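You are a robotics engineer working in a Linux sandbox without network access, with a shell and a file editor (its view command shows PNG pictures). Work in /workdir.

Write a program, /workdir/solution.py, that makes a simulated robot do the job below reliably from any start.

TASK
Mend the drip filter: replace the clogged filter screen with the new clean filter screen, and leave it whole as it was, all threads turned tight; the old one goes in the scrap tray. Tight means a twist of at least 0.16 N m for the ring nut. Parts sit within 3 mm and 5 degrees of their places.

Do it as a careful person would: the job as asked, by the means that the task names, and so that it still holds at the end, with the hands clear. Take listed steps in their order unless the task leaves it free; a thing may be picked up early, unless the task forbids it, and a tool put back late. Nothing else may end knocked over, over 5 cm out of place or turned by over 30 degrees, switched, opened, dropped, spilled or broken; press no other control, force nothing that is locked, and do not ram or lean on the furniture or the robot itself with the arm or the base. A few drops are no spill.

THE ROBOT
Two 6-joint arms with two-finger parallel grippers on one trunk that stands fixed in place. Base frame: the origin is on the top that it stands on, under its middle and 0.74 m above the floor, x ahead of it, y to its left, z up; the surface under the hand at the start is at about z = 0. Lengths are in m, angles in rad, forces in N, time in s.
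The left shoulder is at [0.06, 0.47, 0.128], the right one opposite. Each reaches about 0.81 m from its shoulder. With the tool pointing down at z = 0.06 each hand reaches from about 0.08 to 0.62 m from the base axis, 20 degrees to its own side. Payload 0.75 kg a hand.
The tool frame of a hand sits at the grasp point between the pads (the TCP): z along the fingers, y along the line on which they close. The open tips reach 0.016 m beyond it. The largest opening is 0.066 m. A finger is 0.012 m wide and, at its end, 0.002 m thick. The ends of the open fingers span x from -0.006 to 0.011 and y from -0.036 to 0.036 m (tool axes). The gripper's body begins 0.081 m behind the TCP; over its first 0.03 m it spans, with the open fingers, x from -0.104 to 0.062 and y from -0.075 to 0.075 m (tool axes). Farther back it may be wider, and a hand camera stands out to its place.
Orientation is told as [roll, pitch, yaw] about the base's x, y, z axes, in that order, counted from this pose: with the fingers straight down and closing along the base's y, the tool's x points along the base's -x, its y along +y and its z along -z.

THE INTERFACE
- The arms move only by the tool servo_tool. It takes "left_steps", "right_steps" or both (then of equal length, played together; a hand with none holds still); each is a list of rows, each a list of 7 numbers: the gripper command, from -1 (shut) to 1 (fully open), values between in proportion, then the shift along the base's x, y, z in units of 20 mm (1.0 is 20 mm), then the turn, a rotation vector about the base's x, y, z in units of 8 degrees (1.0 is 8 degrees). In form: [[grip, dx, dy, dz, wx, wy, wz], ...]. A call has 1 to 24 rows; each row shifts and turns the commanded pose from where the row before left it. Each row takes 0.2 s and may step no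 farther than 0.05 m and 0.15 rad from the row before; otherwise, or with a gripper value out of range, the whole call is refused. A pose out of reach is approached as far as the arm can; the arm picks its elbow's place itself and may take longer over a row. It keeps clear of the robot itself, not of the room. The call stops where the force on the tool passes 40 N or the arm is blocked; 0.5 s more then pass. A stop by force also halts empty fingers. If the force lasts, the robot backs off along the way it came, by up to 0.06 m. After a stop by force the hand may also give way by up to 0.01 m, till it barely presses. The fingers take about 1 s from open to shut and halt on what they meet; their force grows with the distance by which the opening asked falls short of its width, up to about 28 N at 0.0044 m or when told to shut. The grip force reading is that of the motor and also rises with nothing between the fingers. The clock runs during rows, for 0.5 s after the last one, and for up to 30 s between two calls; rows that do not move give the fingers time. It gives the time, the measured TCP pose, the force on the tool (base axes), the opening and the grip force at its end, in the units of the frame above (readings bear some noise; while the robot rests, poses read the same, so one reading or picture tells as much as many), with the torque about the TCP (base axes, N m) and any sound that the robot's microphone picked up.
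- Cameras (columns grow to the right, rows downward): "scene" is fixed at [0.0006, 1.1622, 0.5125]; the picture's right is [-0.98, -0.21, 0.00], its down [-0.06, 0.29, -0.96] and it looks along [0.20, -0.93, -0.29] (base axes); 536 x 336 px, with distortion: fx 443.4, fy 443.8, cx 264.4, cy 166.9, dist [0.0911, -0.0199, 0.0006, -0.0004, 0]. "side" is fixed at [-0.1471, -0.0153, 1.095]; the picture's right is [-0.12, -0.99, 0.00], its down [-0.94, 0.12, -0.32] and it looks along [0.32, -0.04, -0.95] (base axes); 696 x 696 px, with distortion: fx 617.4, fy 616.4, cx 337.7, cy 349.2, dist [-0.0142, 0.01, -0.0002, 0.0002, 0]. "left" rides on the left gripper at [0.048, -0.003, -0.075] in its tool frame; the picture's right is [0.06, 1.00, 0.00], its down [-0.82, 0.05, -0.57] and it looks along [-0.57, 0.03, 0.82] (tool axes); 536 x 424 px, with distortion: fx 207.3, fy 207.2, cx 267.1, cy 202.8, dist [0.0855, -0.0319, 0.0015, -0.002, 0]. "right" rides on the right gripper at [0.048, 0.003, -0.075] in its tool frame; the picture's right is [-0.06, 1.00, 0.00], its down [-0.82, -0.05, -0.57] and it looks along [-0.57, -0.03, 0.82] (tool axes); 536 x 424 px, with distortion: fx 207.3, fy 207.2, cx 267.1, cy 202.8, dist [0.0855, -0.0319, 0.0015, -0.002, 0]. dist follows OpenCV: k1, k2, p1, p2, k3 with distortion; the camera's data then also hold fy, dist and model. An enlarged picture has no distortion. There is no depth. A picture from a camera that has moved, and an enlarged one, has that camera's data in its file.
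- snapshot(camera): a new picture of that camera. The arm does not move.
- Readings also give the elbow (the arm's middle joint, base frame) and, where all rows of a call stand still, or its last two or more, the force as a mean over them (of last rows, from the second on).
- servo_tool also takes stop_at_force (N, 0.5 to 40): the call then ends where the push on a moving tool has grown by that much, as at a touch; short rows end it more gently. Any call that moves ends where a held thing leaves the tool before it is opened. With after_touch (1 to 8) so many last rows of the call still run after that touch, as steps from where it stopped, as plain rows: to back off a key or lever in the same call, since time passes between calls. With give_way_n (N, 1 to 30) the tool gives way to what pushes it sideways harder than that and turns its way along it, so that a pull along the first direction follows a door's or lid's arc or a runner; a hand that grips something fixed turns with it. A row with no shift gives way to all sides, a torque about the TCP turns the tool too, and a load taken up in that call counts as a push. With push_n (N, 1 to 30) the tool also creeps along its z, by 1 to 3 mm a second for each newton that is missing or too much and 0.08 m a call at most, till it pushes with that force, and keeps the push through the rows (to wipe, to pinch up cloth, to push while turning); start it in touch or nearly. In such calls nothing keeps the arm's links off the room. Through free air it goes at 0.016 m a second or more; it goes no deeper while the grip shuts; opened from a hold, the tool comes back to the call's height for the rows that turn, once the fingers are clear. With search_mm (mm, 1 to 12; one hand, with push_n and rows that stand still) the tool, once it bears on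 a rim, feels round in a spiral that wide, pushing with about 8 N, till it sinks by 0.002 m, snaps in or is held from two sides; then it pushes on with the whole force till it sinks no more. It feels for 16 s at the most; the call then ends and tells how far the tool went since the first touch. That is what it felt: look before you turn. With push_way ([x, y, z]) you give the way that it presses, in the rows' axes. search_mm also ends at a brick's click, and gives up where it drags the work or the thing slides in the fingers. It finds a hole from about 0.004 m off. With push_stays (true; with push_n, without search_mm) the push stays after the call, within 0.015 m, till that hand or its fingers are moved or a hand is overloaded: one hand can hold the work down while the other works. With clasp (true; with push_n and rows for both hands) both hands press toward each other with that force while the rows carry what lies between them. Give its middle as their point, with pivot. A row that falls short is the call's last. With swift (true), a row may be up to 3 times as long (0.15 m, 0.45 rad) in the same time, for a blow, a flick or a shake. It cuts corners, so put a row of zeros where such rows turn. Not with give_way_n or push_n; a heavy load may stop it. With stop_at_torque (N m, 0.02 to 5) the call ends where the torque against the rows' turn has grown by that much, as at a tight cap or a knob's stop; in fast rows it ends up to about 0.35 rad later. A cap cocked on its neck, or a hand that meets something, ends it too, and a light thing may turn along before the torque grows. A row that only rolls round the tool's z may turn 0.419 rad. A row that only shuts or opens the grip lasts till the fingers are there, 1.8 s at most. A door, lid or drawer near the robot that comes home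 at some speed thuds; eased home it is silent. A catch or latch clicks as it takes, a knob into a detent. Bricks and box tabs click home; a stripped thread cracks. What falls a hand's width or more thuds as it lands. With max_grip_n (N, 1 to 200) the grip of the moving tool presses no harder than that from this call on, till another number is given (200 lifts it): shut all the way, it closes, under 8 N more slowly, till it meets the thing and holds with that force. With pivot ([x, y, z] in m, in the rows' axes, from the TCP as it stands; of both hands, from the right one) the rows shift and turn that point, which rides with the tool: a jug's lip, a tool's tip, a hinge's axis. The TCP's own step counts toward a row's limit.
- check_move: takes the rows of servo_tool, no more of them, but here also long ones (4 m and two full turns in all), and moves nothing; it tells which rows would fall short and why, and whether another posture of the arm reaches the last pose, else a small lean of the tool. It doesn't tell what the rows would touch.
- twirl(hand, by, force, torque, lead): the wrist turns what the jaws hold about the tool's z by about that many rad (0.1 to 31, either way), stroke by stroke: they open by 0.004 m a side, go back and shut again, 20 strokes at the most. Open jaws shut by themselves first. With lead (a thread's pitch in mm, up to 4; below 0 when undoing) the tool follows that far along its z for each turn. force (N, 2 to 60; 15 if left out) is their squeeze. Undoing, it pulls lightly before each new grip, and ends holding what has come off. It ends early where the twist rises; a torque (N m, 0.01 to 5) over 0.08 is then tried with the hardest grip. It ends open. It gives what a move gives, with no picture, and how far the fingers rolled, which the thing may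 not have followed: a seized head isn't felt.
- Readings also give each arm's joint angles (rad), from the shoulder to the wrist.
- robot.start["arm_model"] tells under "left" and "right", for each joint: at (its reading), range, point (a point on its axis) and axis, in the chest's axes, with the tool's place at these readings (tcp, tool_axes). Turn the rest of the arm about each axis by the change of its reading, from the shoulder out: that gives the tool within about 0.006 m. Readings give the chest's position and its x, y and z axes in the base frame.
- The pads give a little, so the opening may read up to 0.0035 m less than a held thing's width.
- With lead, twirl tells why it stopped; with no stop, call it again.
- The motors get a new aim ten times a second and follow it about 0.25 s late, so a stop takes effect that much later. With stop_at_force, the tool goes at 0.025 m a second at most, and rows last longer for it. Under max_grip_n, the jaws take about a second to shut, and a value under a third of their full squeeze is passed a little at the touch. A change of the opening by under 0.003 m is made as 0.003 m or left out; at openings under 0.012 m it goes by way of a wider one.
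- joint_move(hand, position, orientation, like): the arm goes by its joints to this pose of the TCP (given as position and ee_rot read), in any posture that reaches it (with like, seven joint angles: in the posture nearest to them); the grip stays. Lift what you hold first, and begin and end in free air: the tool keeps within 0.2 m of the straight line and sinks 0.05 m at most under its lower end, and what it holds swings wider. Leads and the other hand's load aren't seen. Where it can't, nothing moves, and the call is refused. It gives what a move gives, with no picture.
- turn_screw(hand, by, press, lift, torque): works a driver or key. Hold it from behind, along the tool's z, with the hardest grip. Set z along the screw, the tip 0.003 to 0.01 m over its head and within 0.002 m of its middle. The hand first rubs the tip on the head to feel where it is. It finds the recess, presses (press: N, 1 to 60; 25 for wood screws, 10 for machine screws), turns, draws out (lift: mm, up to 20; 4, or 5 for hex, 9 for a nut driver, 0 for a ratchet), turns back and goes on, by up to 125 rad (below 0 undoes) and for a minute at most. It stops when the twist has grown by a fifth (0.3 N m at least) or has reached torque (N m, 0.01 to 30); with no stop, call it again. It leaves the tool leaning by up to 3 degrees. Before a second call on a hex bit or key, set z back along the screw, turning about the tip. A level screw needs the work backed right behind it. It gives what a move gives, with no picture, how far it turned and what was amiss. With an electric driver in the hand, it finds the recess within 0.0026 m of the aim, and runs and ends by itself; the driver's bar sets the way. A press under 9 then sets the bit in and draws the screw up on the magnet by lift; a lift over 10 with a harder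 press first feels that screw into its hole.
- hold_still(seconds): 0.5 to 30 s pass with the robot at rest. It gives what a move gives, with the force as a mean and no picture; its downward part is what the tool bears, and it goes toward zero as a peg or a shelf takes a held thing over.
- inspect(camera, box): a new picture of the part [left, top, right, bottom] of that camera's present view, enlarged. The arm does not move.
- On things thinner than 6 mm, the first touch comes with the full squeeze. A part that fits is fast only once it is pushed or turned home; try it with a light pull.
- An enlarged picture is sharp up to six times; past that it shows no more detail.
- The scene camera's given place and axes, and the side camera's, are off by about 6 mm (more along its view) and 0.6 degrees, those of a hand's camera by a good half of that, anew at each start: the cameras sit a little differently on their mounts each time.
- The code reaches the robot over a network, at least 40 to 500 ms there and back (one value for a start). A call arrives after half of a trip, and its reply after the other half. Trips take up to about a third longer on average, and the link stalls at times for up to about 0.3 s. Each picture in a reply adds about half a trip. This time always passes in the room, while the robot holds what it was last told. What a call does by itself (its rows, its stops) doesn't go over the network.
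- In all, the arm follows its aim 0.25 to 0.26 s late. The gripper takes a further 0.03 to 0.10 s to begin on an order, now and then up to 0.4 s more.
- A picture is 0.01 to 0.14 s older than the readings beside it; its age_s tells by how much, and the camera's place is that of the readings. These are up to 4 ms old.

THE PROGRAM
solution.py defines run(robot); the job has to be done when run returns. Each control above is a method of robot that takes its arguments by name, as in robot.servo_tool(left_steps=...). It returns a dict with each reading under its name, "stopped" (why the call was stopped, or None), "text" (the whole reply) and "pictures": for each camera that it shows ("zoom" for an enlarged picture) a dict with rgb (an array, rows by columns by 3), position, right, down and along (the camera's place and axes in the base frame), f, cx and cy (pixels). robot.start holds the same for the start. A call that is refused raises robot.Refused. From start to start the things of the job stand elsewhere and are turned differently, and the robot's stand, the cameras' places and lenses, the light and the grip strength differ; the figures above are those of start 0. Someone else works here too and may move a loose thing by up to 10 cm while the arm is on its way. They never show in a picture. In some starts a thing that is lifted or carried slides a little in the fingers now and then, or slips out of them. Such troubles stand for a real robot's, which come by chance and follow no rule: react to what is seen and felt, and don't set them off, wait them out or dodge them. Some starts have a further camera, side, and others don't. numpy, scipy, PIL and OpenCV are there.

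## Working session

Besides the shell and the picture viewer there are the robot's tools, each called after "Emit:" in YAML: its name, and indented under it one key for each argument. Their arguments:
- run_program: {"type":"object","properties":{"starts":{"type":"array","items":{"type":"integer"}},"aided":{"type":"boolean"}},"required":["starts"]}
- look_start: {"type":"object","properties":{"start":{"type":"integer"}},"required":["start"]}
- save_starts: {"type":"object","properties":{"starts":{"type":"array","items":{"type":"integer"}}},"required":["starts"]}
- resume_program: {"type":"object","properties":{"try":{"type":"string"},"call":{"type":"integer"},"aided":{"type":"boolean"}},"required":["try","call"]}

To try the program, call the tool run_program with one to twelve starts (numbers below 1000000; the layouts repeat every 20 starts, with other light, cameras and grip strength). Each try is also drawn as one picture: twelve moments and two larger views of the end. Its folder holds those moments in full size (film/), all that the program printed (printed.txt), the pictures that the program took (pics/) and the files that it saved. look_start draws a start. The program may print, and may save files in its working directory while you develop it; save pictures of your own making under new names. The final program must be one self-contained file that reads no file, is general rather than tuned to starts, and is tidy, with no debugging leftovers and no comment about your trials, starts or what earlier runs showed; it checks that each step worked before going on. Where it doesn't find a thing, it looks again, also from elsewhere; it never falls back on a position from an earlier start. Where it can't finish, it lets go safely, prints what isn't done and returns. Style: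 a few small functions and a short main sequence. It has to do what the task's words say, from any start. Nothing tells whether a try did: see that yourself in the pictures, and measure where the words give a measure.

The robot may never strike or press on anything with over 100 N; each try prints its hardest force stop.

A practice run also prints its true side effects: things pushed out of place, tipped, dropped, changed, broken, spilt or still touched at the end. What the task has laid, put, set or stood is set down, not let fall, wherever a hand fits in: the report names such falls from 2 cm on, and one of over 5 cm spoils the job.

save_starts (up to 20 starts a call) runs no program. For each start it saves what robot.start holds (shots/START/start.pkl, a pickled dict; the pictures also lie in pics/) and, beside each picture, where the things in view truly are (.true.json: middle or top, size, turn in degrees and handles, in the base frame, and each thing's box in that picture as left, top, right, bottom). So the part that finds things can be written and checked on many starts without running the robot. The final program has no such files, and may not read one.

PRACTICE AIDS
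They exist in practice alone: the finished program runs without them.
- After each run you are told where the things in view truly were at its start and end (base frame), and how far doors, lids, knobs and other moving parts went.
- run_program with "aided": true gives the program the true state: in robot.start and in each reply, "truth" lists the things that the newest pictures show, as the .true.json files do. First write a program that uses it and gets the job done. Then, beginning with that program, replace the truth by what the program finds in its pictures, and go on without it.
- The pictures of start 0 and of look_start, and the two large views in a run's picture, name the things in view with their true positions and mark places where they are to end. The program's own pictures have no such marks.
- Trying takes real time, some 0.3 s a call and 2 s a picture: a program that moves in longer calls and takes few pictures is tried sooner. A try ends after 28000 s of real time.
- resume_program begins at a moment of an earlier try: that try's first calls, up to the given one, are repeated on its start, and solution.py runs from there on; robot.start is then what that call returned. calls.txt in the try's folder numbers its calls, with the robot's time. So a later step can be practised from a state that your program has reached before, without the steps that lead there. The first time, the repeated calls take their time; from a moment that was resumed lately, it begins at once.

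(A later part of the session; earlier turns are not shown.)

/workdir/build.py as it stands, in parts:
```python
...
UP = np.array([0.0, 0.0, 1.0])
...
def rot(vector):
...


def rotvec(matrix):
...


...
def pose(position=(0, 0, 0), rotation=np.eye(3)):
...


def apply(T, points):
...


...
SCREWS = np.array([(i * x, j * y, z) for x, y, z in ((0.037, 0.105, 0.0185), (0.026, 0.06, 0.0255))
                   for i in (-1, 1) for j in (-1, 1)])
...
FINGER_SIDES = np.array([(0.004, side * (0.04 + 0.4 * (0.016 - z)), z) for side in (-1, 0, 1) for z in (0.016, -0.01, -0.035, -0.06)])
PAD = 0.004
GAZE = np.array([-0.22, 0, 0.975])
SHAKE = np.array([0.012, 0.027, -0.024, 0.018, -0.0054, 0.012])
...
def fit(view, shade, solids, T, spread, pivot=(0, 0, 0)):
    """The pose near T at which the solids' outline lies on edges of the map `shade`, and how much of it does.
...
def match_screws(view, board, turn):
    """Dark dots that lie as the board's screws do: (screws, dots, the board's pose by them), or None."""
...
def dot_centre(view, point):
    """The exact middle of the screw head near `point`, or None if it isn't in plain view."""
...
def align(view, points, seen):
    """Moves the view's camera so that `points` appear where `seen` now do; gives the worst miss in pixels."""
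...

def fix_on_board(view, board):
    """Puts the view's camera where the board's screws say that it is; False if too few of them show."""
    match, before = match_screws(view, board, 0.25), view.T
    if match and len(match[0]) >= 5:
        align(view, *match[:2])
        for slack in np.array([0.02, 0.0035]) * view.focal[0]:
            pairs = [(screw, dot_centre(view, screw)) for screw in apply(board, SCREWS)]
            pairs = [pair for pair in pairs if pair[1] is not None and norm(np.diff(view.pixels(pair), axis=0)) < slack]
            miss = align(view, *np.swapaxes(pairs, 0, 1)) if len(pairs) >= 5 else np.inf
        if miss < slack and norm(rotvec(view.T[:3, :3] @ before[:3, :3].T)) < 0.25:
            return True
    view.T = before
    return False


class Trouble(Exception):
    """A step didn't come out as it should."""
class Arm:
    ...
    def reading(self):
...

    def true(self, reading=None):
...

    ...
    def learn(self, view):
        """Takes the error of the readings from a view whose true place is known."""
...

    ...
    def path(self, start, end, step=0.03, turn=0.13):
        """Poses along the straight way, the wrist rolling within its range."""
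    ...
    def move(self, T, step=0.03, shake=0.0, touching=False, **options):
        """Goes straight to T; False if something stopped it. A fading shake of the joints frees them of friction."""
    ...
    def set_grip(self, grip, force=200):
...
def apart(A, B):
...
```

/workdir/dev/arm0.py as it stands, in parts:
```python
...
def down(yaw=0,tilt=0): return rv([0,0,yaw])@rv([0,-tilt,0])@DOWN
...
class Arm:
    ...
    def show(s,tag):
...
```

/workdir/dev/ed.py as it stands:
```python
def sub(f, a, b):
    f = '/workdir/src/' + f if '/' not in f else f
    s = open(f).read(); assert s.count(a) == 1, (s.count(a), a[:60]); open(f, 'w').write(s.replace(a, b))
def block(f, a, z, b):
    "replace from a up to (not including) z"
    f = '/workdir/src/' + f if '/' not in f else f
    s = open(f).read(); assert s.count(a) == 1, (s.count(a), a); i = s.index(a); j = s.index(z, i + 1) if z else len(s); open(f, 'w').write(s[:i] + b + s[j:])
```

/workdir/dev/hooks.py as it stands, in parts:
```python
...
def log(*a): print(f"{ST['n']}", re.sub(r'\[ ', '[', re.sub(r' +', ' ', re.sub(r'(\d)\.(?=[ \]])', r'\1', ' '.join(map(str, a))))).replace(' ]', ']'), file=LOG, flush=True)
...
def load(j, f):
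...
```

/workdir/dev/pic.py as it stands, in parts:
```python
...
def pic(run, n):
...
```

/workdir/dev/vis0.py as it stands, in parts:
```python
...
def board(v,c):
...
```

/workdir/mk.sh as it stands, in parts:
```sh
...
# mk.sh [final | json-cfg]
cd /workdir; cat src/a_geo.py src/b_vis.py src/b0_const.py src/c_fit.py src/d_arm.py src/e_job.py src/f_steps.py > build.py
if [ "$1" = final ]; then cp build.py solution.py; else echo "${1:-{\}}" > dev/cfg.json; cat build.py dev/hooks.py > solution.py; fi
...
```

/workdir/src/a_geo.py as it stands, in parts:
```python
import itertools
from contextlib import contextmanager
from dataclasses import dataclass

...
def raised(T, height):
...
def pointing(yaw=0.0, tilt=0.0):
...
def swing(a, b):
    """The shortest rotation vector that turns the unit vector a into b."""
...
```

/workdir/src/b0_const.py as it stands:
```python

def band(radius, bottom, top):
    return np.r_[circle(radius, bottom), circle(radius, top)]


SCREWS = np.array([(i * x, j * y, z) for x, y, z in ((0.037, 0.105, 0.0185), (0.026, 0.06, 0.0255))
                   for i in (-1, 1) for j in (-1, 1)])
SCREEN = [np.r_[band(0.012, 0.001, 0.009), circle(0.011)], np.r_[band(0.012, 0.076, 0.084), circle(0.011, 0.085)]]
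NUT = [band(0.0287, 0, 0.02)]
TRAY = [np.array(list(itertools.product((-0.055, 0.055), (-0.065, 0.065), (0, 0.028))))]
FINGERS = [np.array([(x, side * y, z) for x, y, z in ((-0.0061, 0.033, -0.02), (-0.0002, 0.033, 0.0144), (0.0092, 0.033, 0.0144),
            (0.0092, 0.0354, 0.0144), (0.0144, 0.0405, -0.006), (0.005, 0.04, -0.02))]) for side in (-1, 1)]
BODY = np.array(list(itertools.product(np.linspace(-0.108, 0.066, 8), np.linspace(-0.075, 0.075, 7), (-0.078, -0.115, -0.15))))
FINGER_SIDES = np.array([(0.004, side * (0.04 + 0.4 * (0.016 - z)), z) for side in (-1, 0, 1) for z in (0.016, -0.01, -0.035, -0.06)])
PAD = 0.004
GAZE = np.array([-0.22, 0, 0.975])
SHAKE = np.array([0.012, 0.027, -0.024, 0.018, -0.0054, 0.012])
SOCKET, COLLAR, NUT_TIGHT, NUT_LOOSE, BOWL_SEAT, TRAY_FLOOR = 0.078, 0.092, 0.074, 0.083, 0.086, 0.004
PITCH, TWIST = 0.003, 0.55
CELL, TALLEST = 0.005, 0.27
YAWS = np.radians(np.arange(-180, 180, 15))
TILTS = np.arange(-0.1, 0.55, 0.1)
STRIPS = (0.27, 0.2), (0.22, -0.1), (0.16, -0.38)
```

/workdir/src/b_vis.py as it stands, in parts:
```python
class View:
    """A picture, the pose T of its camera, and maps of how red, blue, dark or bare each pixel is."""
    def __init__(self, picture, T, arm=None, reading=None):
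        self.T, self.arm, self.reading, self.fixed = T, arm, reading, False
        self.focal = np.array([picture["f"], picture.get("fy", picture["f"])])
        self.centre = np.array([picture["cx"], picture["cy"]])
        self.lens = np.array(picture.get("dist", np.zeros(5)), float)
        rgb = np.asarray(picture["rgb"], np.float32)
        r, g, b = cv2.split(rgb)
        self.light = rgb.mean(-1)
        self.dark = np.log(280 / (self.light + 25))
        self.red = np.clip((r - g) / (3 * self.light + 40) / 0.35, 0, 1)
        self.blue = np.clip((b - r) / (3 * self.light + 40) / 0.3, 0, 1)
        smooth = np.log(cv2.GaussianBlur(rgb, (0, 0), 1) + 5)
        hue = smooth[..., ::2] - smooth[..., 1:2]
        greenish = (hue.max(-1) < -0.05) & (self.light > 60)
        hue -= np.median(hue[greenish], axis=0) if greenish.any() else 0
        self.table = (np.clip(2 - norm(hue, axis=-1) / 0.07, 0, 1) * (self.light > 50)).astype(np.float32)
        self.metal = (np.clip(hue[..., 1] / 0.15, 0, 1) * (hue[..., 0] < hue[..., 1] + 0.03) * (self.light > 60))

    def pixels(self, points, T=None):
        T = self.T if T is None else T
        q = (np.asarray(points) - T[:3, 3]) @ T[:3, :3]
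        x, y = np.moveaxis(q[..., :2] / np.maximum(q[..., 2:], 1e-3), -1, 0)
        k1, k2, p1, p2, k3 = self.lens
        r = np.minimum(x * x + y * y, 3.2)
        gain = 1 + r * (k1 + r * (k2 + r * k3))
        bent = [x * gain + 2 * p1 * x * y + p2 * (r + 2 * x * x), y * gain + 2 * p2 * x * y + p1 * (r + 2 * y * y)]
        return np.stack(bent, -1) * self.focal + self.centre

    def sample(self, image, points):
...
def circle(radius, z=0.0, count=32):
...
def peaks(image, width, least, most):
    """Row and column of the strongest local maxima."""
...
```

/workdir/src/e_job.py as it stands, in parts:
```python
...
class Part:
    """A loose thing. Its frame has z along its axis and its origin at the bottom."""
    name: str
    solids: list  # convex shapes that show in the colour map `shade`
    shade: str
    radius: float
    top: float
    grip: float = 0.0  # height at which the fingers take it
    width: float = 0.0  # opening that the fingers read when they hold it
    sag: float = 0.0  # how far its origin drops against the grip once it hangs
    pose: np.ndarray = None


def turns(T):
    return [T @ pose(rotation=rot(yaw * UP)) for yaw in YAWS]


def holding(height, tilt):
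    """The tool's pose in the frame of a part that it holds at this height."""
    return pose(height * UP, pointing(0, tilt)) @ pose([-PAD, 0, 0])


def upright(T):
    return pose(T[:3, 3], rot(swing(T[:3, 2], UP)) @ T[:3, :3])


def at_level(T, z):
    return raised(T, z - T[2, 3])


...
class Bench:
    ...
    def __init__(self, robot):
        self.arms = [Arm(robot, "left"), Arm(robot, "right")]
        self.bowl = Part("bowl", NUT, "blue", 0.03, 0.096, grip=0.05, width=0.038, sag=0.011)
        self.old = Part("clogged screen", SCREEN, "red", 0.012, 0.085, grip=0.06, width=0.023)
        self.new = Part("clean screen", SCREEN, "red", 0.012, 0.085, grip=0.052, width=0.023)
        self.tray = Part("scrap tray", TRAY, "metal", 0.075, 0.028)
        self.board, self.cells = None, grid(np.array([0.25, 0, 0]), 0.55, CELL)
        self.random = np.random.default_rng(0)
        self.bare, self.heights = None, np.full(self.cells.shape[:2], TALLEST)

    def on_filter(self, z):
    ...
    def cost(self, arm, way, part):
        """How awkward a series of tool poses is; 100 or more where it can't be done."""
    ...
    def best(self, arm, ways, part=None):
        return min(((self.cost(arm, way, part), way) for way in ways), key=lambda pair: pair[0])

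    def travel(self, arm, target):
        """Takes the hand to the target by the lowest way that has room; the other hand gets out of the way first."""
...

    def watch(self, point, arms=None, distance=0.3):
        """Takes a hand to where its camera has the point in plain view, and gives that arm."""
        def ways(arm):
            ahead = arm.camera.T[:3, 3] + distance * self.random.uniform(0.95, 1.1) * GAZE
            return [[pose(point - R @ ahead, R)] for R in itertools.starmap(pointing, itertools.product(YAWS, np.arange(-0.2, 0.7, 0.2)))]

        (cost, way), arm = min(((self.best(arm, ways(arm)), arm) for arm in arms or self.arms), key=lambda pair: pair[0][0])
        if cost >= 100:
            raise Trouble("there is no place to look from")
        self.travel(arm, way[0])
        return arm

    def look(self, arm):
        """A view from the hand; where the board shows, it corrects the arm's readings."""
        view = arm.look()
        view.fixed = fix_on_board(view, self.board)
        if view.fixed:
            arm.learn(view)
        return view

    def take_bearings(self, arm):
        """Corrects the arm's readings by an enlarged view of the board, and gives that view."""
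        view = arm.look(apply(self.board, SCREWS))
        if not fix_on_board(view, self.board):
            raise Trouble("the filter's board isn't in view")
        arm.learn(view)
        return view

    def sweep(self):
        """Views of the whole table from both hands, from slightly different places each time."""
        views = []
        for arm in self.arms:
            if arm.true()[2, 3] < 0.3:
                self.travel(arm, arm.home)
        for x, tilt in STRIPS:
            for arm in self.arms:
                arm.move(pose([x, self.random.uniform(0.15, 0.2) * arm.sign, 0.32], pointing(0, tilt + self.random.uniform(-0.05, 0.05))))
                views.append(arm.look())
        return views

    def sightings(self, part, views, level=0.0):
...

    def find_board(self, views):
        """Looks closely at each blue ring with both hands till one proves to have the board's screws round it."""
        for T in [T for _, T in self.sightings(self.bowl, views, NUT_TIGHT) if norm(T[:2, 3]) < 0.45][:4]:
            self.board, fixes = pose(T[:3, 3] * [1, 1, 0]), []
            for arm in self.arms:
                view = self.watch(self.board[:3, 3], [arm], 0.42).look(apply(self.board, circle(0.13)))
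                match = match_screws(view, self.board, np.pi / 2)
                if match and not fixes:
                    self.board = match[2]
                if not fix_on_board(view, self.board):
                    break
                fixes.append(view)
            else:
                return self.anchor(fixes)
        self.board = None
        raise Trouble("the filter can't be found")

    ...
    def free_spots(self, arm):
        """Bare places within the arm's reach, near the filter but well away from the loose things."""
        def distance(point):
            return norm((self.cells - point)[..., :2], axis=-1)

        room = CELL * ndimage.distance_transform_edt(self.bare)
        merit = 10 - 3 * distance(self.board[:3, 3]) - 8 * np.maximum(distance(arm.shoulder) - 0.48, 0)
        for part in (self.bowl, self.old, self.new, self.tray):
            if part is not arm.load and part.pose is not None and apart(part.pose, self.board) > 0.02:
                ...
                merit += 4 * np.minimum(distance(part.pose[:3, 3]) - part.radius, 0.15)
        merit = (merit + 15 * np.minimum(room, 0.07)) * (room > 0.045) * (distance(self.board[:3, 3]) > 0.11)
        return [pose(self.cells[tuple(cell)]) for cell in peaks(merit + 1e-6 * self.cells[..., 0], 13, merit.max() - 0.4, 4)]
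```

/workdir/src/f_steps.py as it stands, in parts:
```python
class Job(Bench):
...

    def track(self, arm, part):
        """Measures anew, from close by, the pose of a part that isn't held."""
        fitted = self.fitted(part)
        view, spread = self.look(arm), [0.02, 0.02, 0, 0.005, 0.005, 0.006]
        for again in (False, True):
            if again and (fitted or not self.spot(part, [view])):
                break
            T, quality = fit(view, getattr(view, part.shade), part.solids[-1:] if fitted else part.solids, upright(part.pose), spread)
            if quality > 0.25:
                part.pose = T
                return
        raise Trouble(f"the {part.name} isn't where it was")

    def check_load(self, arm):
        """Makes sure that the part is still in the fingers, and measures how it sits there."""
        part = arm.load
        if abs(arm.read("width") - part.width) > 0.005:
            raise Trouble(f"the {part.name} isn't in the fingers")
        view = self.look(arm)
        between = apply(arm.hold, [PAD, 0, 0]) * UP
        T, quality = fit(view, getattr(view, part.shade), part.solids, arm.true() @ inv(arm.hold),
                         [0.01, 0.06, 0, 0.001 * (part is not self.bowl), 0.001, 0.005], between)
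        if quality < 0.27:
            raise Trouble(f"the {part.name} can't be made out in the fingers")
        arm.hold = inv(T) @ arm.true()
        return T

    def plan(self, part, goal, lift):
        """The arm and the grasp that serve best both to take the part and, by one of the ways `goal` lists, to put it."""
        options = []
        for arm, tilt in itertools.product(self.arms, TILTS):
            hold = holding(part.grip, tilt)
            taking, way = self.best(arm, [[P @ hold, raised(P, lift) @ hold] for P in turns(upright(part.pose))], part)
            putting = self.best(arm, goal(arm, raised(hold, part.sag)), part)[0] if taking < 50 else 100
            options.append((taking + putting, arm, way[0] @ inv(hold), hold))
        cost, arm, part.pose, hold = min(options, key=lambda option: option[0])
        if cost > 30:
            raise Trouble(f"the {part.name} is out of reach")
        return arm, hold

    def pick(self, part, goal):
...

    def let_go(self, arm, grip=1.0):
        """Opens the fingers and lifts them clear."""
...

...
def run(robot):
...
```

```bash
cd /workdir; python3 - <<'E'
import sys; sys.path.insert(0,'dev')
from pic import pic
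import subprocess,os
fs=[pic('025_start35',137),pic('025_start38',155),pic('025_start40',136)]
os.remove('v/m.png'); subprocess.run(['python3','mont.py','3','1']+fs)
E
sed -n 125,146p runs/025_start58/log.txt | cut -c1-190; grep -n "=====" runs/025_start39/log.txt; grep -n -B8 -A3 "=====" runs/025_start39/log.txt | sed -n '/tighten/,$p' | head -30 | cut -c1-150
```

```text
104 travel left to [319.9 102.9 229.2] strain 0.69 room 24
105 move l [326 98 222] ln [4 3] y-1 lagz -7 miss [2.4 -2.5 -7] 
106 look fix [-0.1 1.2 0.4] 0.3d
106 track bowl q 0.71 at [319.2 100.2 96.3] lean [-0.6 0.1] ERR [-0.8 0.2 3.3] tilt 0 yaw 49
107 move l [325 98 207] ln [4 2] y-2 miss [1.8 -2.1 -5.3] sh
108 look fix [-0.1 -0.3 -0.2] 0.0d
108 track bowl q 0.66 at [319.4 100.3 95.4] lean [-0.7 0.1] ERR [-0.6 0.3 2.4] tilt 0 yaw 49
109 move l [322 103 139] ln [7 -0] y-2 miss [-0.7 2.3 2.7] sh
110 look fix [0.3 -0.5 -0.2] 0.3d
110 track bowl q 0.48 at [319.8 100.2 92] lean [-0.3 -0.4] ERR [-0.2 0.2 -1] tilt 0 yaw 49
111 move l [323 99 135] ln [6 -0] y-2 miss [-0.1 -0.5 2.3] sh
112 look fix [0 0 0.2] 0.1d
112 track bowl q 0.49 at [319.7 100.2 92.6] lean [-0.6 0.2] ERR [-0.3 0.2 -0.4] tilt 0 yaw 49
113 set_grip (-1,) l [323 99 135] ln [6 0] y-2 Fz 1 w 38.1
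114 move l [323 101 157] ln [6 0] y-2 lagz -6 Fz -1 w 38.1 miss [-0.7 0.2 -5.8] sh
115 look fix [-0.1 -0.1 -0.1] 0.1d
115 check_load q 0.49 at [320.3 100.3 95.1] lean [-1.9 -0.4] ERR [0.3 0.3 0.1] tilt 0 yaw 50 grip@ [0.3 0.6 71.6] tilt [4.1 0.2]
116 move l [323 99 146] ln [7 -1] y-2 lagz 13 Fz 16 w 38.1 miss [-0.2 -1.1 13.1] 
117 set_grip (1.0,) l [323 99 146] ln [7 -1] y-2 lagz 13
118 move l [324 98 227] ln [7 -1] y-2 lagz -5 miss [0.9 -1.3 -5.5] 
118 ===== take_off_bowl
118 travel left to [319.9 102.9 215.4] strain 0.66 room 20
1:0 ===== survey
22:18 ===== take_off_bowl
148:114 ===== scrap_old_screen
189:139 ===== fit_new_screen
238:169 ===== put_back_bowl
277:192 ===== put_back_bowl
306:212 ===== tighten_nut
306:212 ===== tighten_nut
307-212 travel left to [319.7 -7.5 215.8] strain 0.90 room 20
308-213 move l [325 -3 226] ln [11 -7] y-30 lagz 10 miss [1.2 -1.4 9.8] 
309-214 take_bearings fix [-1.3 -1.3 1] 0.3d
```

View /workdir/v/m.png

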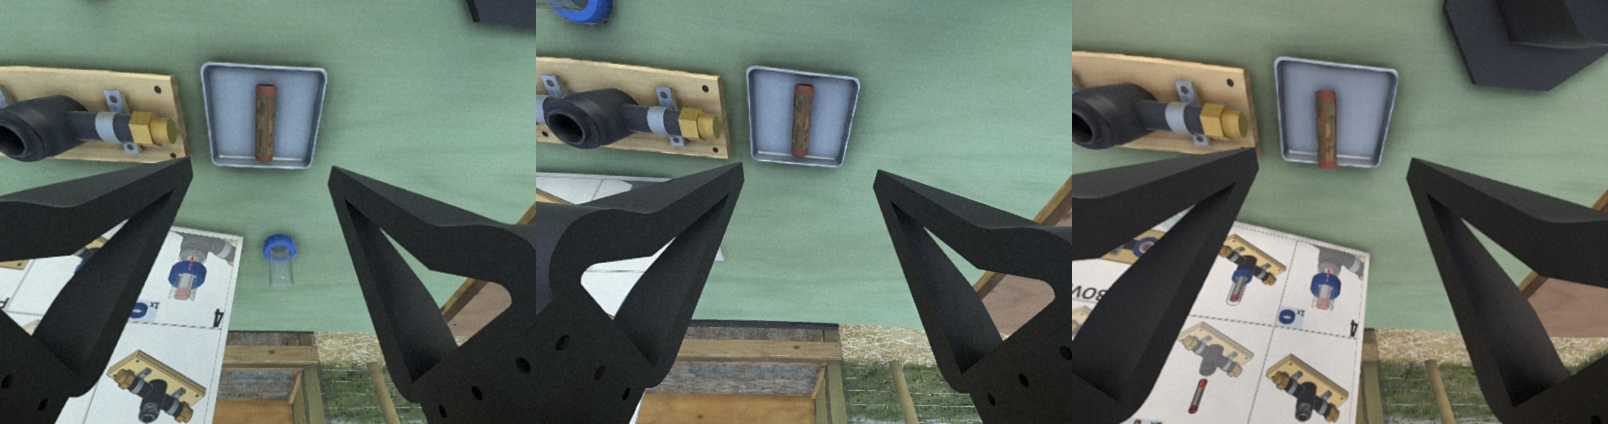

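```bash
cd /workdir; sed -n 262,292p runs/025_start39/log.txt | cut -c1-150; python3 dev/pic.py 025_start39 188 190 192
```

```text
183 look nofix
183 check_load q 0.75 at [193 13.4 19.9] lean [0.4 0.3] ERR [-13 -2.6 -1.1] tilt 1 yaw 4 grip@ [0 1.6 62.2] tilt [16.7 0.5]
184 move l [198 13 129] ln [16 -4] y-15 Fz -5 w 38.1 miss [-0.3 -0.5 -6.9] sh
185 look nofix
185 check_load q 0.73 at [193.2 11.7 75.6] lean [0.3 0.6] ERR [-11.8 -2.3 -1.4] tilt 0 yaw 4 grip@ [0 1.6 62.4] tilt [16.6 0.6]
185 travel left to [320.4 -6.1 253.6] strain 0.93 room 30
186 move l [197 12 261] ln [16 -5] y-15 lagz 7 Fz -8 w 38.1 miss [-0.7 -0.6 7.1] 
187 move l [325 -2 261] ln [14 -9] y-30 lagz 7 Fz -10 w 38.1 miss [0.7 -1.6 7.4] 
188 look nofix
188 travel left to [291.7 10.4 259.3] strain 0.83 room 36
189 move l [297 8 256] ln [13 -8] y-30 lagz -3 Fz 7 w 38.1 miss [1.9 -8 -2.9] 
190 look nofix
190 travel left to [341.4 -18.4 276.7] strain 1.07 room 53
191 move l [331 -10 283] ln [14 -9] y-30 lagz 6 Fz -4 w 38.1 miss [-14.5 2.8 6.1] 
192 look nofix
192 ===== put_back_bowl
192 travel left to [320.4 -6.1 253.6] strain 0.93 room 30
193 move l [312 0 246] ln [13 -7] y-30 lagz -7 Fz 7 w 38.1 miss [-12.5 0.7 -7.2] 
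194 look nofix
194 travel left to [291.7 10.4 259.3] strain 0.83 room 36
195 move l [282 16 255] ln [13 -8] y-30 lagz -5 Fz 6 w 38.1 miss [-13.6 0.3 -4.6] 
196 look fix [4.1 0.7 -3.2] 2.4d
197 look fix [-0.1 0 0.1] 0.0d
197 check_load q 0.71 at [282.3 18.5 198.4] lean [-0.6 -1.1] ERR [-1.7 0.5 -1.6] tilt 2 yaw -11 grip@ [0 1.6 62] tilt [16.8 0.5]
198 move l [310 3 252] ln [14 -8] y-30 Fz -6 w 38.1 miss [-14.5 3.4 -1] sh
199 look nofix
199 check_load q 0.80 at [304.5 3.1 199] lean [1.2 0.5] ERR [-1.5 1.1 -2] tilt 4 yaw -12 grip@ [0 1.5 62.1] tilt [16.9 0.6]
200 move l [325 -1 256] ln [15 -8] y-30 Fz -8 w 38.1 miss [1 0.1 3] sh
201 look nofix
201 check_load q 0.79 at [321.4 -0.3 202.6] lean [-0.4 0.5] ERR [-0.6 1.7 -2.4] tilt 2 yaw -12 grip@ [0 1.4 62.5] tilt [16.5 0.7]
202 look nofix
['/workdir/runs/025_start39/pics/226_left.png', '/workdir/runs/025_start39/pics/228_left.png', '/workdir/runs/025_start39/pics/231_left.png']
```

View /workdir/v/m.png

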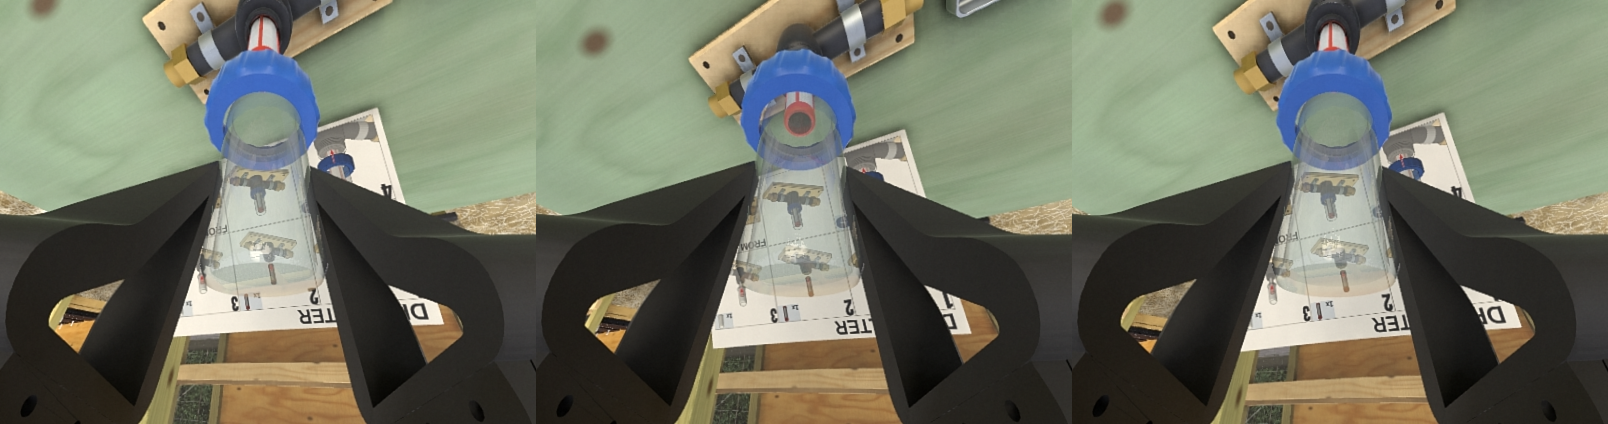

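```bash
cd /workdir; cat > dev/t17.py <<'E'
import sys; sys.path.insert(0,'/workdir/dev')
from off import *
for f in sorted(glob.glob('runs/02[45]*/fits.pkl')):
    F=pickle.load(open(f,'rb')); out={}
    for x in F:
        rgb=np.asarray(x['pic']['rgb'],np.float32); v=View(x['pic'],x['T']); side='l' if v.centre[0] else ''
        m=np.median(rgb[v.table>.9],axis=0); out.setdefault(round(float(x['pic']['cx']),1),[]).append(np.r_[m,(v.table>.9).mean()])
    old=[x for x in F if x['who']=='check_load' and len(x['solids'])==2][0]; v=View(old['pic'],old['T']); P=apply(old['out'][0],circle(.0105,.085))
    c=[np.median(v.sample(np.asarray(old['pic']['rgb'],np.float32)[...,k],P)) for k in range(3)]
    print(f[5:16], [ (np.median(a,axis=0)[:3].round(), np.ptp(np.log(np.array(a)[:,[0,2]]/np.array(a)[:,1:2]),axis=0).round(2), np.min(np.array(a)[:,3]).round(2)) for a in out.values()][0], np.round(c), round(old['out'][1],2))
E
python3 dev/t17.py | sed 's/array//g; s/np.float64//g'
```

```text
024_start21 (([108., 123., 102.]), ([0.05, 0.05]), (0.19)) [64. 43. 35.] 0.49
024_start22 (([143., 162., 133.]), ([0.04, 0.04]), (0.2)) [75. 51. 45.] 0.5
024_start23 (([116., 138., 114.]), ([0.03, 0.04]), (0.19)) [71. 50. 42.] 0.39
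024_start24 (([163., 177., 143.]), ([0.02, 0.03]), (0.19)) [64. 42. 35.] 0.59
024_start25 (([184., 200., 160.]), ([0.03, 0.03]), (0.21)) [105.  72.  61.] 0.53
024_start26 (([137., 160., 131.]), ([0.03, 0.04]), (0.2)) [93. 65. 55.] 0.41
024_start27 (([134., 151., 125.]), ([0.07, 0.1 ]), (0.12)) [73. 46. 39.] 0.43
024_start28 (([136., 151., 120.]), ([0.04, 0.04]), (0.21)) [64. 43. 37.] 0.57
024_start29 (([127., 146., 119.]), ([0.03, 0.04]), (0.2)) [61. 42. 37.] 0.38
024_start30 (([141., 156., 124.]), ([0.03, 0.04]), (0.22)) [71. 48. 40.] 0.58
024_start31 (([128., 142., 114.]), ([0.04, 0.02]), (0.22)) [63. 40. 34.] 0.47
024_start34 (([132., 150., 125.]), ([0.08, 0.04]), (0.22)) [60. 42. 39.] 0.48
025_start32 (([117., 133., 109.]), ([0.04, 0.03]), (0.2)) [67. 44. 38.] 0.52
025_start33 (([138., 149., 119.]), ([0.04, 0.04]), (0.24)) [82. 54. 46.] 0.41
025_start35 (([122., 151., 131.]), ([0.01, 0.03]), (0.18)) [65. 49. 47.] 0.36
025_start36 (([148., 163., 129.]), ([0.04, 0.02]), (0.22)) [78. 51. 44.] 0.51
025_start37 (([117., 137., 114.]), ([0.05, 0.04]), (0.16)) [72. 49. 44.] 0.43
025_start38 (([113., 140., 124.]), ([0.03, 0.03]), (0.17)) [60. 43. 42.] 0.39
025_start39 (([136., 150., 124.]), ([0.04, 0.06]), (0.19)) [74. 48. 42.] 0.52
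025_start40 (([130., 149., 127.]), ([0.05, 0.05]), (0.16)) [68. 45. 40.] 0.45
025_start46 (([122., 139., 110.]), ([0.04, 0.03]), (0.22)) [61. 40. 33.] 0.42
025_start52 (([126., 138., 110.]), ([0.04, 0.04]), (0.18)) [64. 42. 37.] 0.57
025_start58 (([136., 162., 140.]), ([0.04, 0.03]), (0.16)) [70. 50. 47.] 0.49
025_start59 (([ 95., 105.,  84.]), ([0.04, 0.04]), (0.19)) [52. 32. 27.] 0.57
```

```bash
cd /workdir; cp build.py dev/build_prev.py; python3 - <<'E'
import sys; sys.path.insert(0,'dev')
from ed import *
block('src/b_vis.py', "        r, g, b = cv2.split(rgb)", "\n    def pixels", '''        self.light = rgb.mean(-1)
        self.dark = np.log(280 / (self.light + 25))
        smooth = np.log(cv2.GaussianBlur(rgb, (0, 0), 1) + 5)
        hue = smooth[..., ::2] - smooth[..., 1:2]
        greenish = (hue.max(-1) < -0.05) & (self.light > 60)
        green = np.median(hue[greenish], axis=0) if greenish.any() else TABLE_HUE
        hue -= green
        (r, b), g = cv2.split(rgb[..., ::2] * np.exp(np.clip(TABLE_HUE - green, -0.15, 0.15))), rgb[..., 1]
        self.red = np.clip((r - g) / (3 * self.light + 40) / 0.35, 0, 1)
        self.blue = np.clip((b - r) / (3 * self.light + 40) / 0.3, 0, 1)
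        self.table = (np.clip(2 - norm(hue, axis=-1) / 0.07, 0, 1) * (self.light > 50)).astype(np.float32)
        self.metal = (np.clip(hue[..., 1] / 0.15, 0, 1) * (hue[..., 0] < hue[..., 1] + 0.03) * (self.light > 60))
''')
sub('src/b0_const.py', "PAD = 0.004\n", "TABLE_HUE = np.float32([-0.095, -0.19])\nPAD = 0.004\n")
block('src/c_fit.py', "def fix_on_board", None, '''def well_spread(points):
    return len(points) >= 4 and np.linalg.svd(points - np.mean(points, axis=0), compute_uv=False)[1] > 0.04


def fix_on_board(view, board):
    """Puts the view's camera where the board's screws say that it is; False if too few of them show."""
    match, before = match_screws(view, board, 0.25), view.T
    if match and well_spread(match[0]):
        align(view, *match[:2])
        for slack in np.array([0.02, 0.0035]) * view.focal[0]:
            pairs = [(screw, dot_centre(view, screw)) for screw in apply(board, SCREWS)]
            pairs = [pair for pair in pairs if pair[1] is not None and norm(np.diff(view.pixels(pair), axis=0)) < slack]
            miss = align(view, *np.swapaxes(pairs, 0, 1)) if well_spread([pair[0] for pair in pairs]) else np.inf
        if miss < slack and norm(rotvec(view.T[:3, :3] @ before[:3, :3].T)) < 0.25:
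            return True
    view.T = before
    return False
''')
E
./mk.sh; cat > dev/t18.py <<'E'
import sys; sys.path.insert(0,'/workdir/dev')
from off import *
import build_prev as P, collections, multiprocessing as mp
def one(f):
    out=[]
    for x in pickle.load(open(f,'rb')):
        k=(x['who'], 'nut' if abs(x['solids'][0][:,0].max()-.0287)<1e-3 else f"screen{len(x['solids'])}")
        v=View(x['pic'],x['T']); T,q=fit(v, v.blue if k[1]=='nut' else v.red, x['solids'], x['T0'], x['spread'], x['pivot'])
        a=P.View(x['pic'],x['T']); b=View(x['pic'],x['T']); a.T=b.T=pose([.003,-.002,.002])@x['T']@pose(rotation=rot([.02,-.02,.01]))
        fa,fb=P.fix_on_board(a,x['board']),fix_on_board(b,x['board'])
        e=None
        if fb and not fa:
            T2,_=fit(b, b.blue if k[1]=='nut' else b.red, x['solids'], b.T@inv(x['T'])@T, np.array(x['spread'])*.5, x['pivot'])
            B=x['board'] if x['board'][0,0]>0 else x['board']@pose(rotation=rot(np.pi*UP))
            p=apply(inv(B),apply(T2,(.01 if k[1]=='nut' else .0425)*UP))+x['c']
            names=['ring nut'] if k[1]=='nut' else ['clean filter screen','clogged filter screen']
            e=min(((p-x['truth'][n]['centre'])*1000 for n in names),key=norm).round(1); e=(f[5:16],x['n'],k,e,round(apart(T2,B),2))
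        out.append((k,x['out'][1],q,norm(T[:3,3]-x['out'][0][:3,3])*1000,fa,fb,e))
    return out
R=sum(mp.Pool(4).map(one,sorted(glob.glob('runs/02[45]*/fits.pkl'))),[])
for k in sorted({r[0] for r in R}):
    A=np.array([r[1:6] for r in R if r[0]==k],float); print(k,len(A),'q0',np.percentile(A[:,0],[0,5,50]),'q1',np.percentile(A[:,1],[0,5,50]),'d',np.percentile(A[:,2],[50,95,100]),'fix',A[:,3].sum(),A[:,4].sum())
for r in R:
    if r[6]: print(r[6])
E
nproc; time python3 dev/t18.py 2>&1 | cut -c1-160
```

```text
948 build.py
{}
2
('check_load', 'nut') 251 q0 [0.339 0.41  0.581] q1 [0.325 0.412 0.581] d [0.162 0.509 1.047] fix 167.0 169.0
('check_load', 'screen2') 306 q0 [0.356 0.419 0.652] q1 [0.39  0.449 0.656] d [0.029 0.179 0.469] fix 209.0 216.0
('nut_height', 'nut') 383 q0 [0.28  0.348 0.436] q1 [0.252 0.351 0.431] d [0.105 0.479 1.223] fix 124.0 124.0
('track', 'nut') 234 q0 [0.323 0.414 0.617] q1 [0.361 0.421 0.612] d [0.193 0.77  1.62 ] fix 117.0 122.0
('track', 'screen1') 114 q0 [0.488 0.562 0.789] q1 [0.502 0.59  0.812] d [0.085 0.687 1.432] fix 104.0 111.0
('track', 'screen2') 82 q0 [0.411 0.53  0.675] q1 [0.409 0.536 0.684] d [0.123 0.438 0.746] fix 2.0 4.0
('024_start21', 107, ('check_load', 'nut'), array([-1.6, -0.4, -1.5]), np.float64(0.01))
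('024_start21', 180, ('track', 'nut'), array([-0.1,  0.4, -0.4]), np.float64(0.19))
('024_start21', 194, ('check_load', 'nut'), array([-0.4, -0.6, -1.8]), np.float64(0.01))
('024_start21', 196, ('check_load', 'nut'), array([-0.9, -0.6, -1.8]), np.float64(0.0))
('024_start21', 197, ('check_load', 'nut'), array([-0.3, -0.3, -1.6]), np.float64(0.0))
('024_start24', 114, ('track', 'screen1'), array([ 0.6, -0.1, -3.1]), np.float64(0.0))
('024_start24', 116, ('track', 'screen1'), array([ 1. ,  0.1, -2.8]), np.float64(0.0))
('024_start24', 118, ('track', 'screen1'), array([ 1.3,  0.1, -0.9]), np.float64(0.0))
('024_start24', 120, ('track', 'screen1'), array([ 0.7,  0.6, -1.9]), np.float64(0.0))
('024_start24', 123, ('check_load', 'screen2'), array([ 0.3,  0.8, -1.3]), np.float64(0.0))
('024_start28', 115, ('track', 'screen1'), array([ 1.8, -0.8, -3.9]), np.float64(0.0))
('024_start28', 119, ('track', 'screen1'), array([ 2.4, -0.8, -1.9]), np.float64(0.0))
('024_start28', 122, ('check_load', 'screen2'), array([ 0.1,  0.6, -1.2]), np.float64(0.0))
('024_start28', 124, ('check_load', 'screen2'), array([ 0.2,  0.3, -0.7]), np.float64(0.0))
('024_start28', 127, ('check_load', 'screen2'), array([ 1. ,  0.2, -1. ]), np.float64(0.22))
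('024_start31', 103, ('track', 'nut'), array([-0.3,  0.3, -1. ]), np.float64(0.0))
('024_start31', 105, ('track', 'nut'), array([-0.3,  0.3, -0.9]), np.float64(0.0))
('025_start32', 124, ('check_load', 'screen2'), array([ 0.4, -4.5,  4.7]), np.float64(0.23))
('025_start36', 147, ('track', 'screen2'), array([-0.7,  1. , -2.2]), np.float64(0.14))
('025_start39', 98, ('track', 'nut'), array([-0.3,  0.4, -0.8]), np.float64(0.0))
('025_start39', 100, ('track', 'nut'), array([-0.3,  0.3, -0.9]), np.float64(0.0))
('025_start40', 141, ('track', 'screen2'), array([ 0.4,  1.6, -3.9]), np.float64(0.15))
('025_start52', 120, ('track', 'screen1'), array([ 0.1,  0.7, -2.8]), np.float64(0.0))
('025_start52', 130, ('check_load', 'screen2'), array([ 2.4, -3.3,  4.2]), np.float64(0.24))
('025_start58', 187, ('check_load', 'screen2'), array([ 0.7, -2.3,  3.1]), np.float64(0.23))
('025_start59', 293, ('nut_height', 'nut'), array([-0.3,  0.1, -1.9]), np.float64(0.0))
real	4m26.704s
user	8m19.653s
sys	0m22.041s
```

```bash
cd /workdir; cp -r src src_025; python3 - <<'E'
import sys; sys.path.insert(0,'dev')
from ed import *
# ---- header
block('src/a_geo.py', "import itertools", "from dataclasses", '''"""Mends the drip filter: ring nut and bowl off, clogged screen into the tray, clean screen in, bowl on, nut tight.

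All things are found with the hand cameras. The arms' readings are some millimetres and degrees off, so each view
that shows the screws of the filter's board corrects them, and a held part is measured in the fingers before it is put.
Poses are 4 x 4 matrices in the base frame; lengths are in m, angles in rad.
"""
import itertools
from contextlib import contextmanager, suppress
''')
# ---- bench
block('src/e_job.py', "    sag: float = 0.0", "def turns", '''    sag: float = 0.0  # how far its origin drops against the grip once it hangs
    seat: float = 0.0  # height of its origin when it lies on the filter
    lift: float = 0.07  # rise that takes it clear of the filter
    pose: np.ndarray = None  # where it rests, if that is known
    lost: bool = False

    @property
    def hover(self):
        """The rise from its grip that takes the fingers clear of it."""
        return self.top - self.grip + 0.04


''')
block('src/e_job.py', "def upright(T)", "def at_level", '''def lies(T):
    return T[2, 2] < 0.5


def levelled(T):
    """The nearest pose that stands upright, or lies flat with its x axis down."""
    return pose(T[:3, 3], rot(swing(-T[:3, 0] if lies(T) else T[:3, 2], UP)) @ T[:3, :3])


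''')
block('src/e_job.py', '        self.bowl = Part("bowl"', '        self.tray = Part', '''        self.bowl = Part("bowl", NUT, "blue", 0.03, 0.096, grip=0.05, width=0.038, sag=0.011, seat=NUT_LOOSE, lift=0.118)
        self.old = Part("clogged screen", SCREEN, "red", 0.012, 0.085, grip=0.06, width=0.023, seat=SOCKET)
        self.new = Part("clean screen", SCREEN, "red", 0.012, 0.085, grip=0.052, width=0.023, seat=SOCKET)
''')
sub('src/e_job.py', '''        return min(((self.cost(arm, way, part), way) for way in ways), key=lambda pair: pair[0])
''', '''        """The least cost of these ways, and that way."""
        return min(((self.cost(arm, way, part), way) for way in ways), key=lambda pair: pair[0])
''')
block('src/e_job.py', "    def watch(", "    def find_board", '''    def watch(self, point, arms=None, distance=0.3):
        """Takes a hand to where its camera has the point in plain view, and gives that arm."""
        def ways(arm, distance):
            ahead = arm.camera.T[:3, 3] + distance * GAZE
            return [[pose(point - R @ ahead, R)] for R in itertools.starmap(pointing, itertools.product(YAWS, np.arange(-0.2, 0.7, 0.2)))]

        for share in (self.random.uniform(0.95, 1.1), 0.85, 1.2):
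            (cost, way), arm = min(((self.best(arm, ways(arm, share * distance)), arm) for arm in arms or self.arms),
                                   key=lambda pair: pair[0][0])
            if cost < 100:
                self.travel(arm, way[0])
                return arm
        raise Trouble("there is no place to look from")

    def look(self, arm, at_board=False):
        """A view from the hand, or an enlarged one of the board; where the board shows, it corrects the arm's readings."""
        view = arm.look(apply(self.board, SCREWS) if at_board else None)
        view.fixed = fix_on_board(view, self.board)
        if view.fixed:
            arm.learn(view)
        return view

    def take_bearings(self, arm):
        if not self.look(arm, at_board=True).fixed:
            raise Trouble("the filter's board isn't in view")

    def sweep(self):
        """Views of the whole table from both hands, from slightly different places each time."""
        views = []
        for arm in self.arms:
            if arm.true()[2, 3] < 0.3 or arm.true()[1, 3] * arm.sign < 0.1:
                self.travel(arm, arm.home)
        for x, tilt in STRIPS:
            for arm in self.arms:
                arm.move(pose([x, self.random.uniform(0.15, 0.2) * arm.sign, 0.32], pointing(0, tilt + self.random.uniform(-0.05, 0.05))))
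                views.append(arm.look())
        return views

    def sightings(self, part, views, rests):
        """Poses at which the part may rest in one of these ways, with how well each fits, the best first."""
        found, lying = [], lies(rests[0])
        marks = np.mean(part.solids if lying else part.solids[-1:], axis=1)
        near = part.pose is not None and norm(self.cells - part.pose[:3, 3], axis=-1) < 0.13
        spread = [0.1 if lying else 0.02, 0.02, 0.3 * (part is self.tray), *[0.004 + 0.1 * part.radius] * 2, 0.003]
        for view in views:
            shade = getattr(view, part.shade)
            colour = np.array([np.min([ndimage.gaussian_filter(view.sample(shade, self.cells + mark), 0.5 * part.radius / CELL)
                                       for mark in apply(rest, marks)], axis=0) for rest in rests])
            around = ndimage.uniform_filter(view.sample(view.table, self.cells), int(0.2 / CELL))
            for i, j in peaks(colour.max(0) * np.clip(around / 0.4 + near, 0, 1) * (1 + near), 9, 0.15, 3):
                guess = pose(self.cells[i, j]) @ rests[colour[:, i, j].argmax()]
                T, quality = fit(view, shade, part.solids, guess, spread, marks.mean(0))
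                if view.sample(view.table, circle(part.radius + 0.015 + guess[2, 3]) + T[:3, 3] * [1, 1, 0]).mean() > 0.25:
                    found.append((quality, levelled(T)))
        return sorted(found, key=lambda pair: -pair[0])

    def spot(self, part, views):
        """Updates the part's pose from these views; False if they don't show it. A screen that was lost may be lying."""
        found = self.sightings(part, views, [pose()])
        if part.lost and part.solids is SCREEN:
            found += self.sightings(part, views, [P @ LYING for P in turns(pose())[:12]])
        others = [p for p in (self.bowl, self.old, self.new, self.tray) if p is not part and p.pose is not None]
        for quality, T in sorted(found, key=lambda pair: -pair[0]):
            if quality > 0.35 and all(apart(T, other.pose) > max(other.radius, 0.03) for other in others):
                part.pose, part.lost = T, False
                return True
        return False

    def search(self, part, arms=None):
        """Looks for the part where it was last, then all over the table and once more from close by."""
        if part.pose is not None and self.spot(part, [self.look(self.watch(part.pose[:3, 3], arms))]):
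            return
        part.lost = True
        if self.spot(part, self.sweep()):
            part.lost = True
            if self.spot(part, [self.look(self.watch(part.pose[:3, 3], arms))]):
                return
        raise Trouble(f"the {part.name} can't be found")

''')
sub('src/e_job.py', "self.sightings(self.bowl, views, NUT_TIGHT)", "self.sightings(self.bowl, views, [pose(NUT_TIGHT * UP)])")
block('src/e_job.py', "        merit = (merit + 15", None, '''        merit = (merit + 15 * np.minimum(room, 0.07)) * (room > 0.045) * (distance(self.board[:3, 3]) > 0.11)
        if merit.max() <= 0:
            raise Trouble("there is no bare place on the table")
        return [pose(self.cells[tuple(cell)]) for cell in peaks(merit + 1e-6 * self.cells[..., 0], 13, merit.max() - 0.4, 4)]
''')
open('src/b0_const.py','w').write('''

def band(radius, bottom, top):
    return np.r_[circle(radius, bottom), circle(radius, top)]


# The things' shapes in their own frames: the board's screw heads, a screen's two red rings, the blue nut, the tray.
SCREWS = np.array([(i * x, j * y, z) for x, y, z in ((0.037, 0.105, 0.0185), (0.026, 0.06, 0.0255))
                   for i in (-1, 1) for j in (-1, 1)])
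SCREEN = [np.r_[band(0.012, 0.001, 0.009), circle(0.011)], np.r_[band(0.012, 0.076, 0.084), circle(0.011, 0.085)]]
NUT = [band(0.0287, 0, 0.02)]
TRAY = [np.array(list(itertools.product((-0.055, 0.055), (-0.065, 0.065), (0, 0.028))))]
LYING = pose([-0.0425, 0, 0.012], rot([0, np.pi / 2, 0]))  # a screen on its side, with its middle over the origin

# Heights over the table: the socket's floor and rim, the nut's underside, the bowl's seat and the tray's floor.
SOCKET, COLLAR, NUT_TIGHT, NUT_LOOSE, BOWL_SEAT, TRAY_FLOOR = 0.078, 0.092, 0.074, 0.083, 0.086, 0.004
PITCH = 0.003
TWIST = 0.55  # N m as read; the joints' friction takes a good part of it

# The gripper in the tool's frame: the fingers as its camera sees them, and points that must keep clear of things.
FINGERS = [np.array([(x, side * y, z) for x, y, z in ((-0.0061, 0.033, -0.02), (-0.0002, 0.033, 0.0144), (0.0092, 0.033, 0.0144),
            (0.0092, 0.0354, 0.0144), (0.0144, 0.0405, -0.006), (0.005, 0.04, -0.02))]) for side in (-1, 1)]
BODY = np.array(list(itertools.product(np.linspace(-0.108, 0.066, 8), np.linspace(-0.075, 0.075, 7), (-0.078, -0.115, -0.15))))
FINGER_SIDES = np.array([(0.004, side * (0.04 + 0.4 * (0.016 - z)), z) for side in (-1, 0, 1) for z in (0.016, -0.01, -0.035, -0.06)])
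PAD = 0.004  # the pads' middle along the tool's x
GAZE = np.array([-0.22, 0, 0.975])  # a line of sight that the fingers leave free
SHAKE = np.array([0.012, 0.027, -0.024, 0.018, -0.0054, 0.012])  # the swing of each joint that overcomes its friction

TABLE_HUE = np.float32([-0.095, -0.19])  # log of the table's red and blue over its green, in white light
CELL, TALLEST = 0.005, 0.27  # the grid of the table's map, and how high an unknown thing may be
STRIPS = (0.27, 0.2), (0.22, -0.1), (0.16, -0.38)  # the hands' x and tilt for views that cover the table
YAWS = np.radians(np.arange(-180, 180, 15))
TILTS = np.arange(-0.1, 0.55, 0.1)
''')
# ---- steps
block('src/f_steps.py', "    def track(", "    def let_go", '''    def track(self, arm, part):
        """Measures anew, from close by, the pose of a part that isn't held; gives how far that is from where it was."""
        before, fitted, view = part.pose, self.fitted(part), self.look(arm)
        for again in (False, True):
            if again and (fitted or not self.spot(part, [view])):
                break
            T, quality = fit(view, getattr(view, part.shade), part.solids[-1:] if fitted else part.solids, levelled(part.pose),
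                             [0.08 if lies(part.pose) else 0.02, 0.02, 0, 0.005, 0.005, 0.006])
            if quality > (0.25 if fitted else 0.35):
                part.pose, part.lost = T, False
                return apart(T, before)
        part.lost = True
        raise Trouble(f"the {part.name} isn't where it was")

    def locate(self, part):
        """Finds a part that isn't held; one that was lost may have fallen back on the filter."""
        if part.lost:
            part.pose = self.on_filter(part.seat)
            with suppress(Trouble):
                self.track(self.watch(self.board[:3, 3]), part)
            part.pose = None if part.lost else part.pose
        if not self.fitted(part):
            self.search(part)

    def check_load(self, arm):
        """Makes sure that the part is still in the fingers and measures how it sits there; gives its pose if it shows well."""
        part = arm.load
        if not arm.holds():
            raise Trouble(f"the {part.name} isn't in the fingers")
        view, between = self.look(arm), apply(arm.hold, [PAD, 0, 0]) * UP
        spread = np.array([0.01, 0.06, 0, 0.001 * (part is not self.bowl), 0.001, 0.005])
        close, wide = (fit(view, getattr(view, part.shade), part.solids, arm.true() @ inv(arm.hold), scale * spread, between)
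                       for scale in (1, [1, 3, 0, 3, 1, 3]))
        T, quality = wide if wide[1] > close[1] + 0.1 else close
        if quality < 0.27:
            return None
        arm.hold = inv(T) @ arm.true()
        return T

    def plan(self, part, goal):
        """The arm, pose and hold that serve best both to take the part and to put it by one of the ways that `goal` lists."""
        if lies(part.pose):
            poses = [part.pose, part.pose @ pose(part.top * UP, rot([np.pi, 0, 0]))]
            holds = [holding(0.06, 1.1) @ pose(-0.007 * UP)]
        else:
            poses, holds = turns(levelled(part.pose)), [holding(part.grip, tilt) for tilt in TILTS]
        options = []
        for arm, hold in itertools.product(self.arms, holds):
            taking, way = self.best(arm, [[P @ hold, raised(P, part.lift) @ hold] for P in poses], part)
            putting = self.best(arm, goal(arm, raised(hold, part.sag)), part)[0] if taking < 50 else 100
            options.append((taking + putting, arm, way[0] @ inv(hold), hold))
        cost, *best = min(options, key=lambda option: option[0])
        if cost > 30:
            raise Trouble(f"the {part.name} is out of reach")
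        return best

    def close_in(self, part, arm, planned, hold):
        """Brings the open fingers round the part, looking at it again after each move."""
        part.pose = planned
        self.travel(arm, raised(planned @ hold, part.hover))
        for step in range(7):
            if self.track(arm, part) > (0.015 if step else 0.035) or lies(part.pose) != lies(planned):
                raise Trouble(f"the {part.name} has moved")
            miss = apply(inv(part.pose @ hold), arm.true()[:3, 3])
            if norm(miss[:2]) < (0.0015 if step < 5 else 0.004) and abs(miss[2]) < (0.004 if step < 5 else 0.007):
                return
            if step:
                arm.move(part.pose @ hold, 0.012, shake=0.8)
            else:
                part.pose = pose(part.pose[:3, 3], part.pose[:3, :3] if lies(planned) else planned[:3, :3])
                arm.move(raised(part.pose @ hold, part.hover - 0.01), shake=0.6)
        raise Trouble(f"the fingers won't settle round the {part.name}")

    def take(self, part, arm, planned, hold):
        """Grips the part and lifts it clear; gives the arm."""
        self.close_in(part, arm, planned, hold)
        arm.set_grip(-1)
        start, part.pose, arm.load, arm.hold = part.pose, None, part, raised(hold, part.sag)
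        arm.move(raised(start @ hold, 0.03), 0.005, shake=0.4, touching=True)
        T = self.check_load(arm)
        if T is not None and T[2, 3] < start[2, 3] + 0.006 and arm.aim[2, 3] - arm.reading()[2, 3] > 0.011:
            arm.move(start @ hold, 0.005)
            part.pose = start
            self.let_go(arm)
            raise Trouble(f"the {part.name} is stuck")
        arm.move(raised(start @ hold, part.lift), 0.01, shake=0.4)
        self.check_load(arm)
        return arm

    def pick(self, part, goal):
        """Gives an arm that holds the part fit for `goal`. A part that lies, or is awkward to reach, is first stood anew."""
        arm = next((arm for arm in self.arms if arm.load is part), None)
        if arm is None:
            self.locate(part)
            with suppress(Trouble):
                plan = None
                plan = None if lies(part.pose) else self.plan(part, goal)
            arm = self.take(part, *(plan or self.plan(part, self.to_table)))
            if plan:
                return arm
        return arm

''')
E
grep -n "upright" src/*.py
```

```text
src/e_job.py:39:    """The nearest pose that stands upright, or lies flat with its x axis down."""
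```

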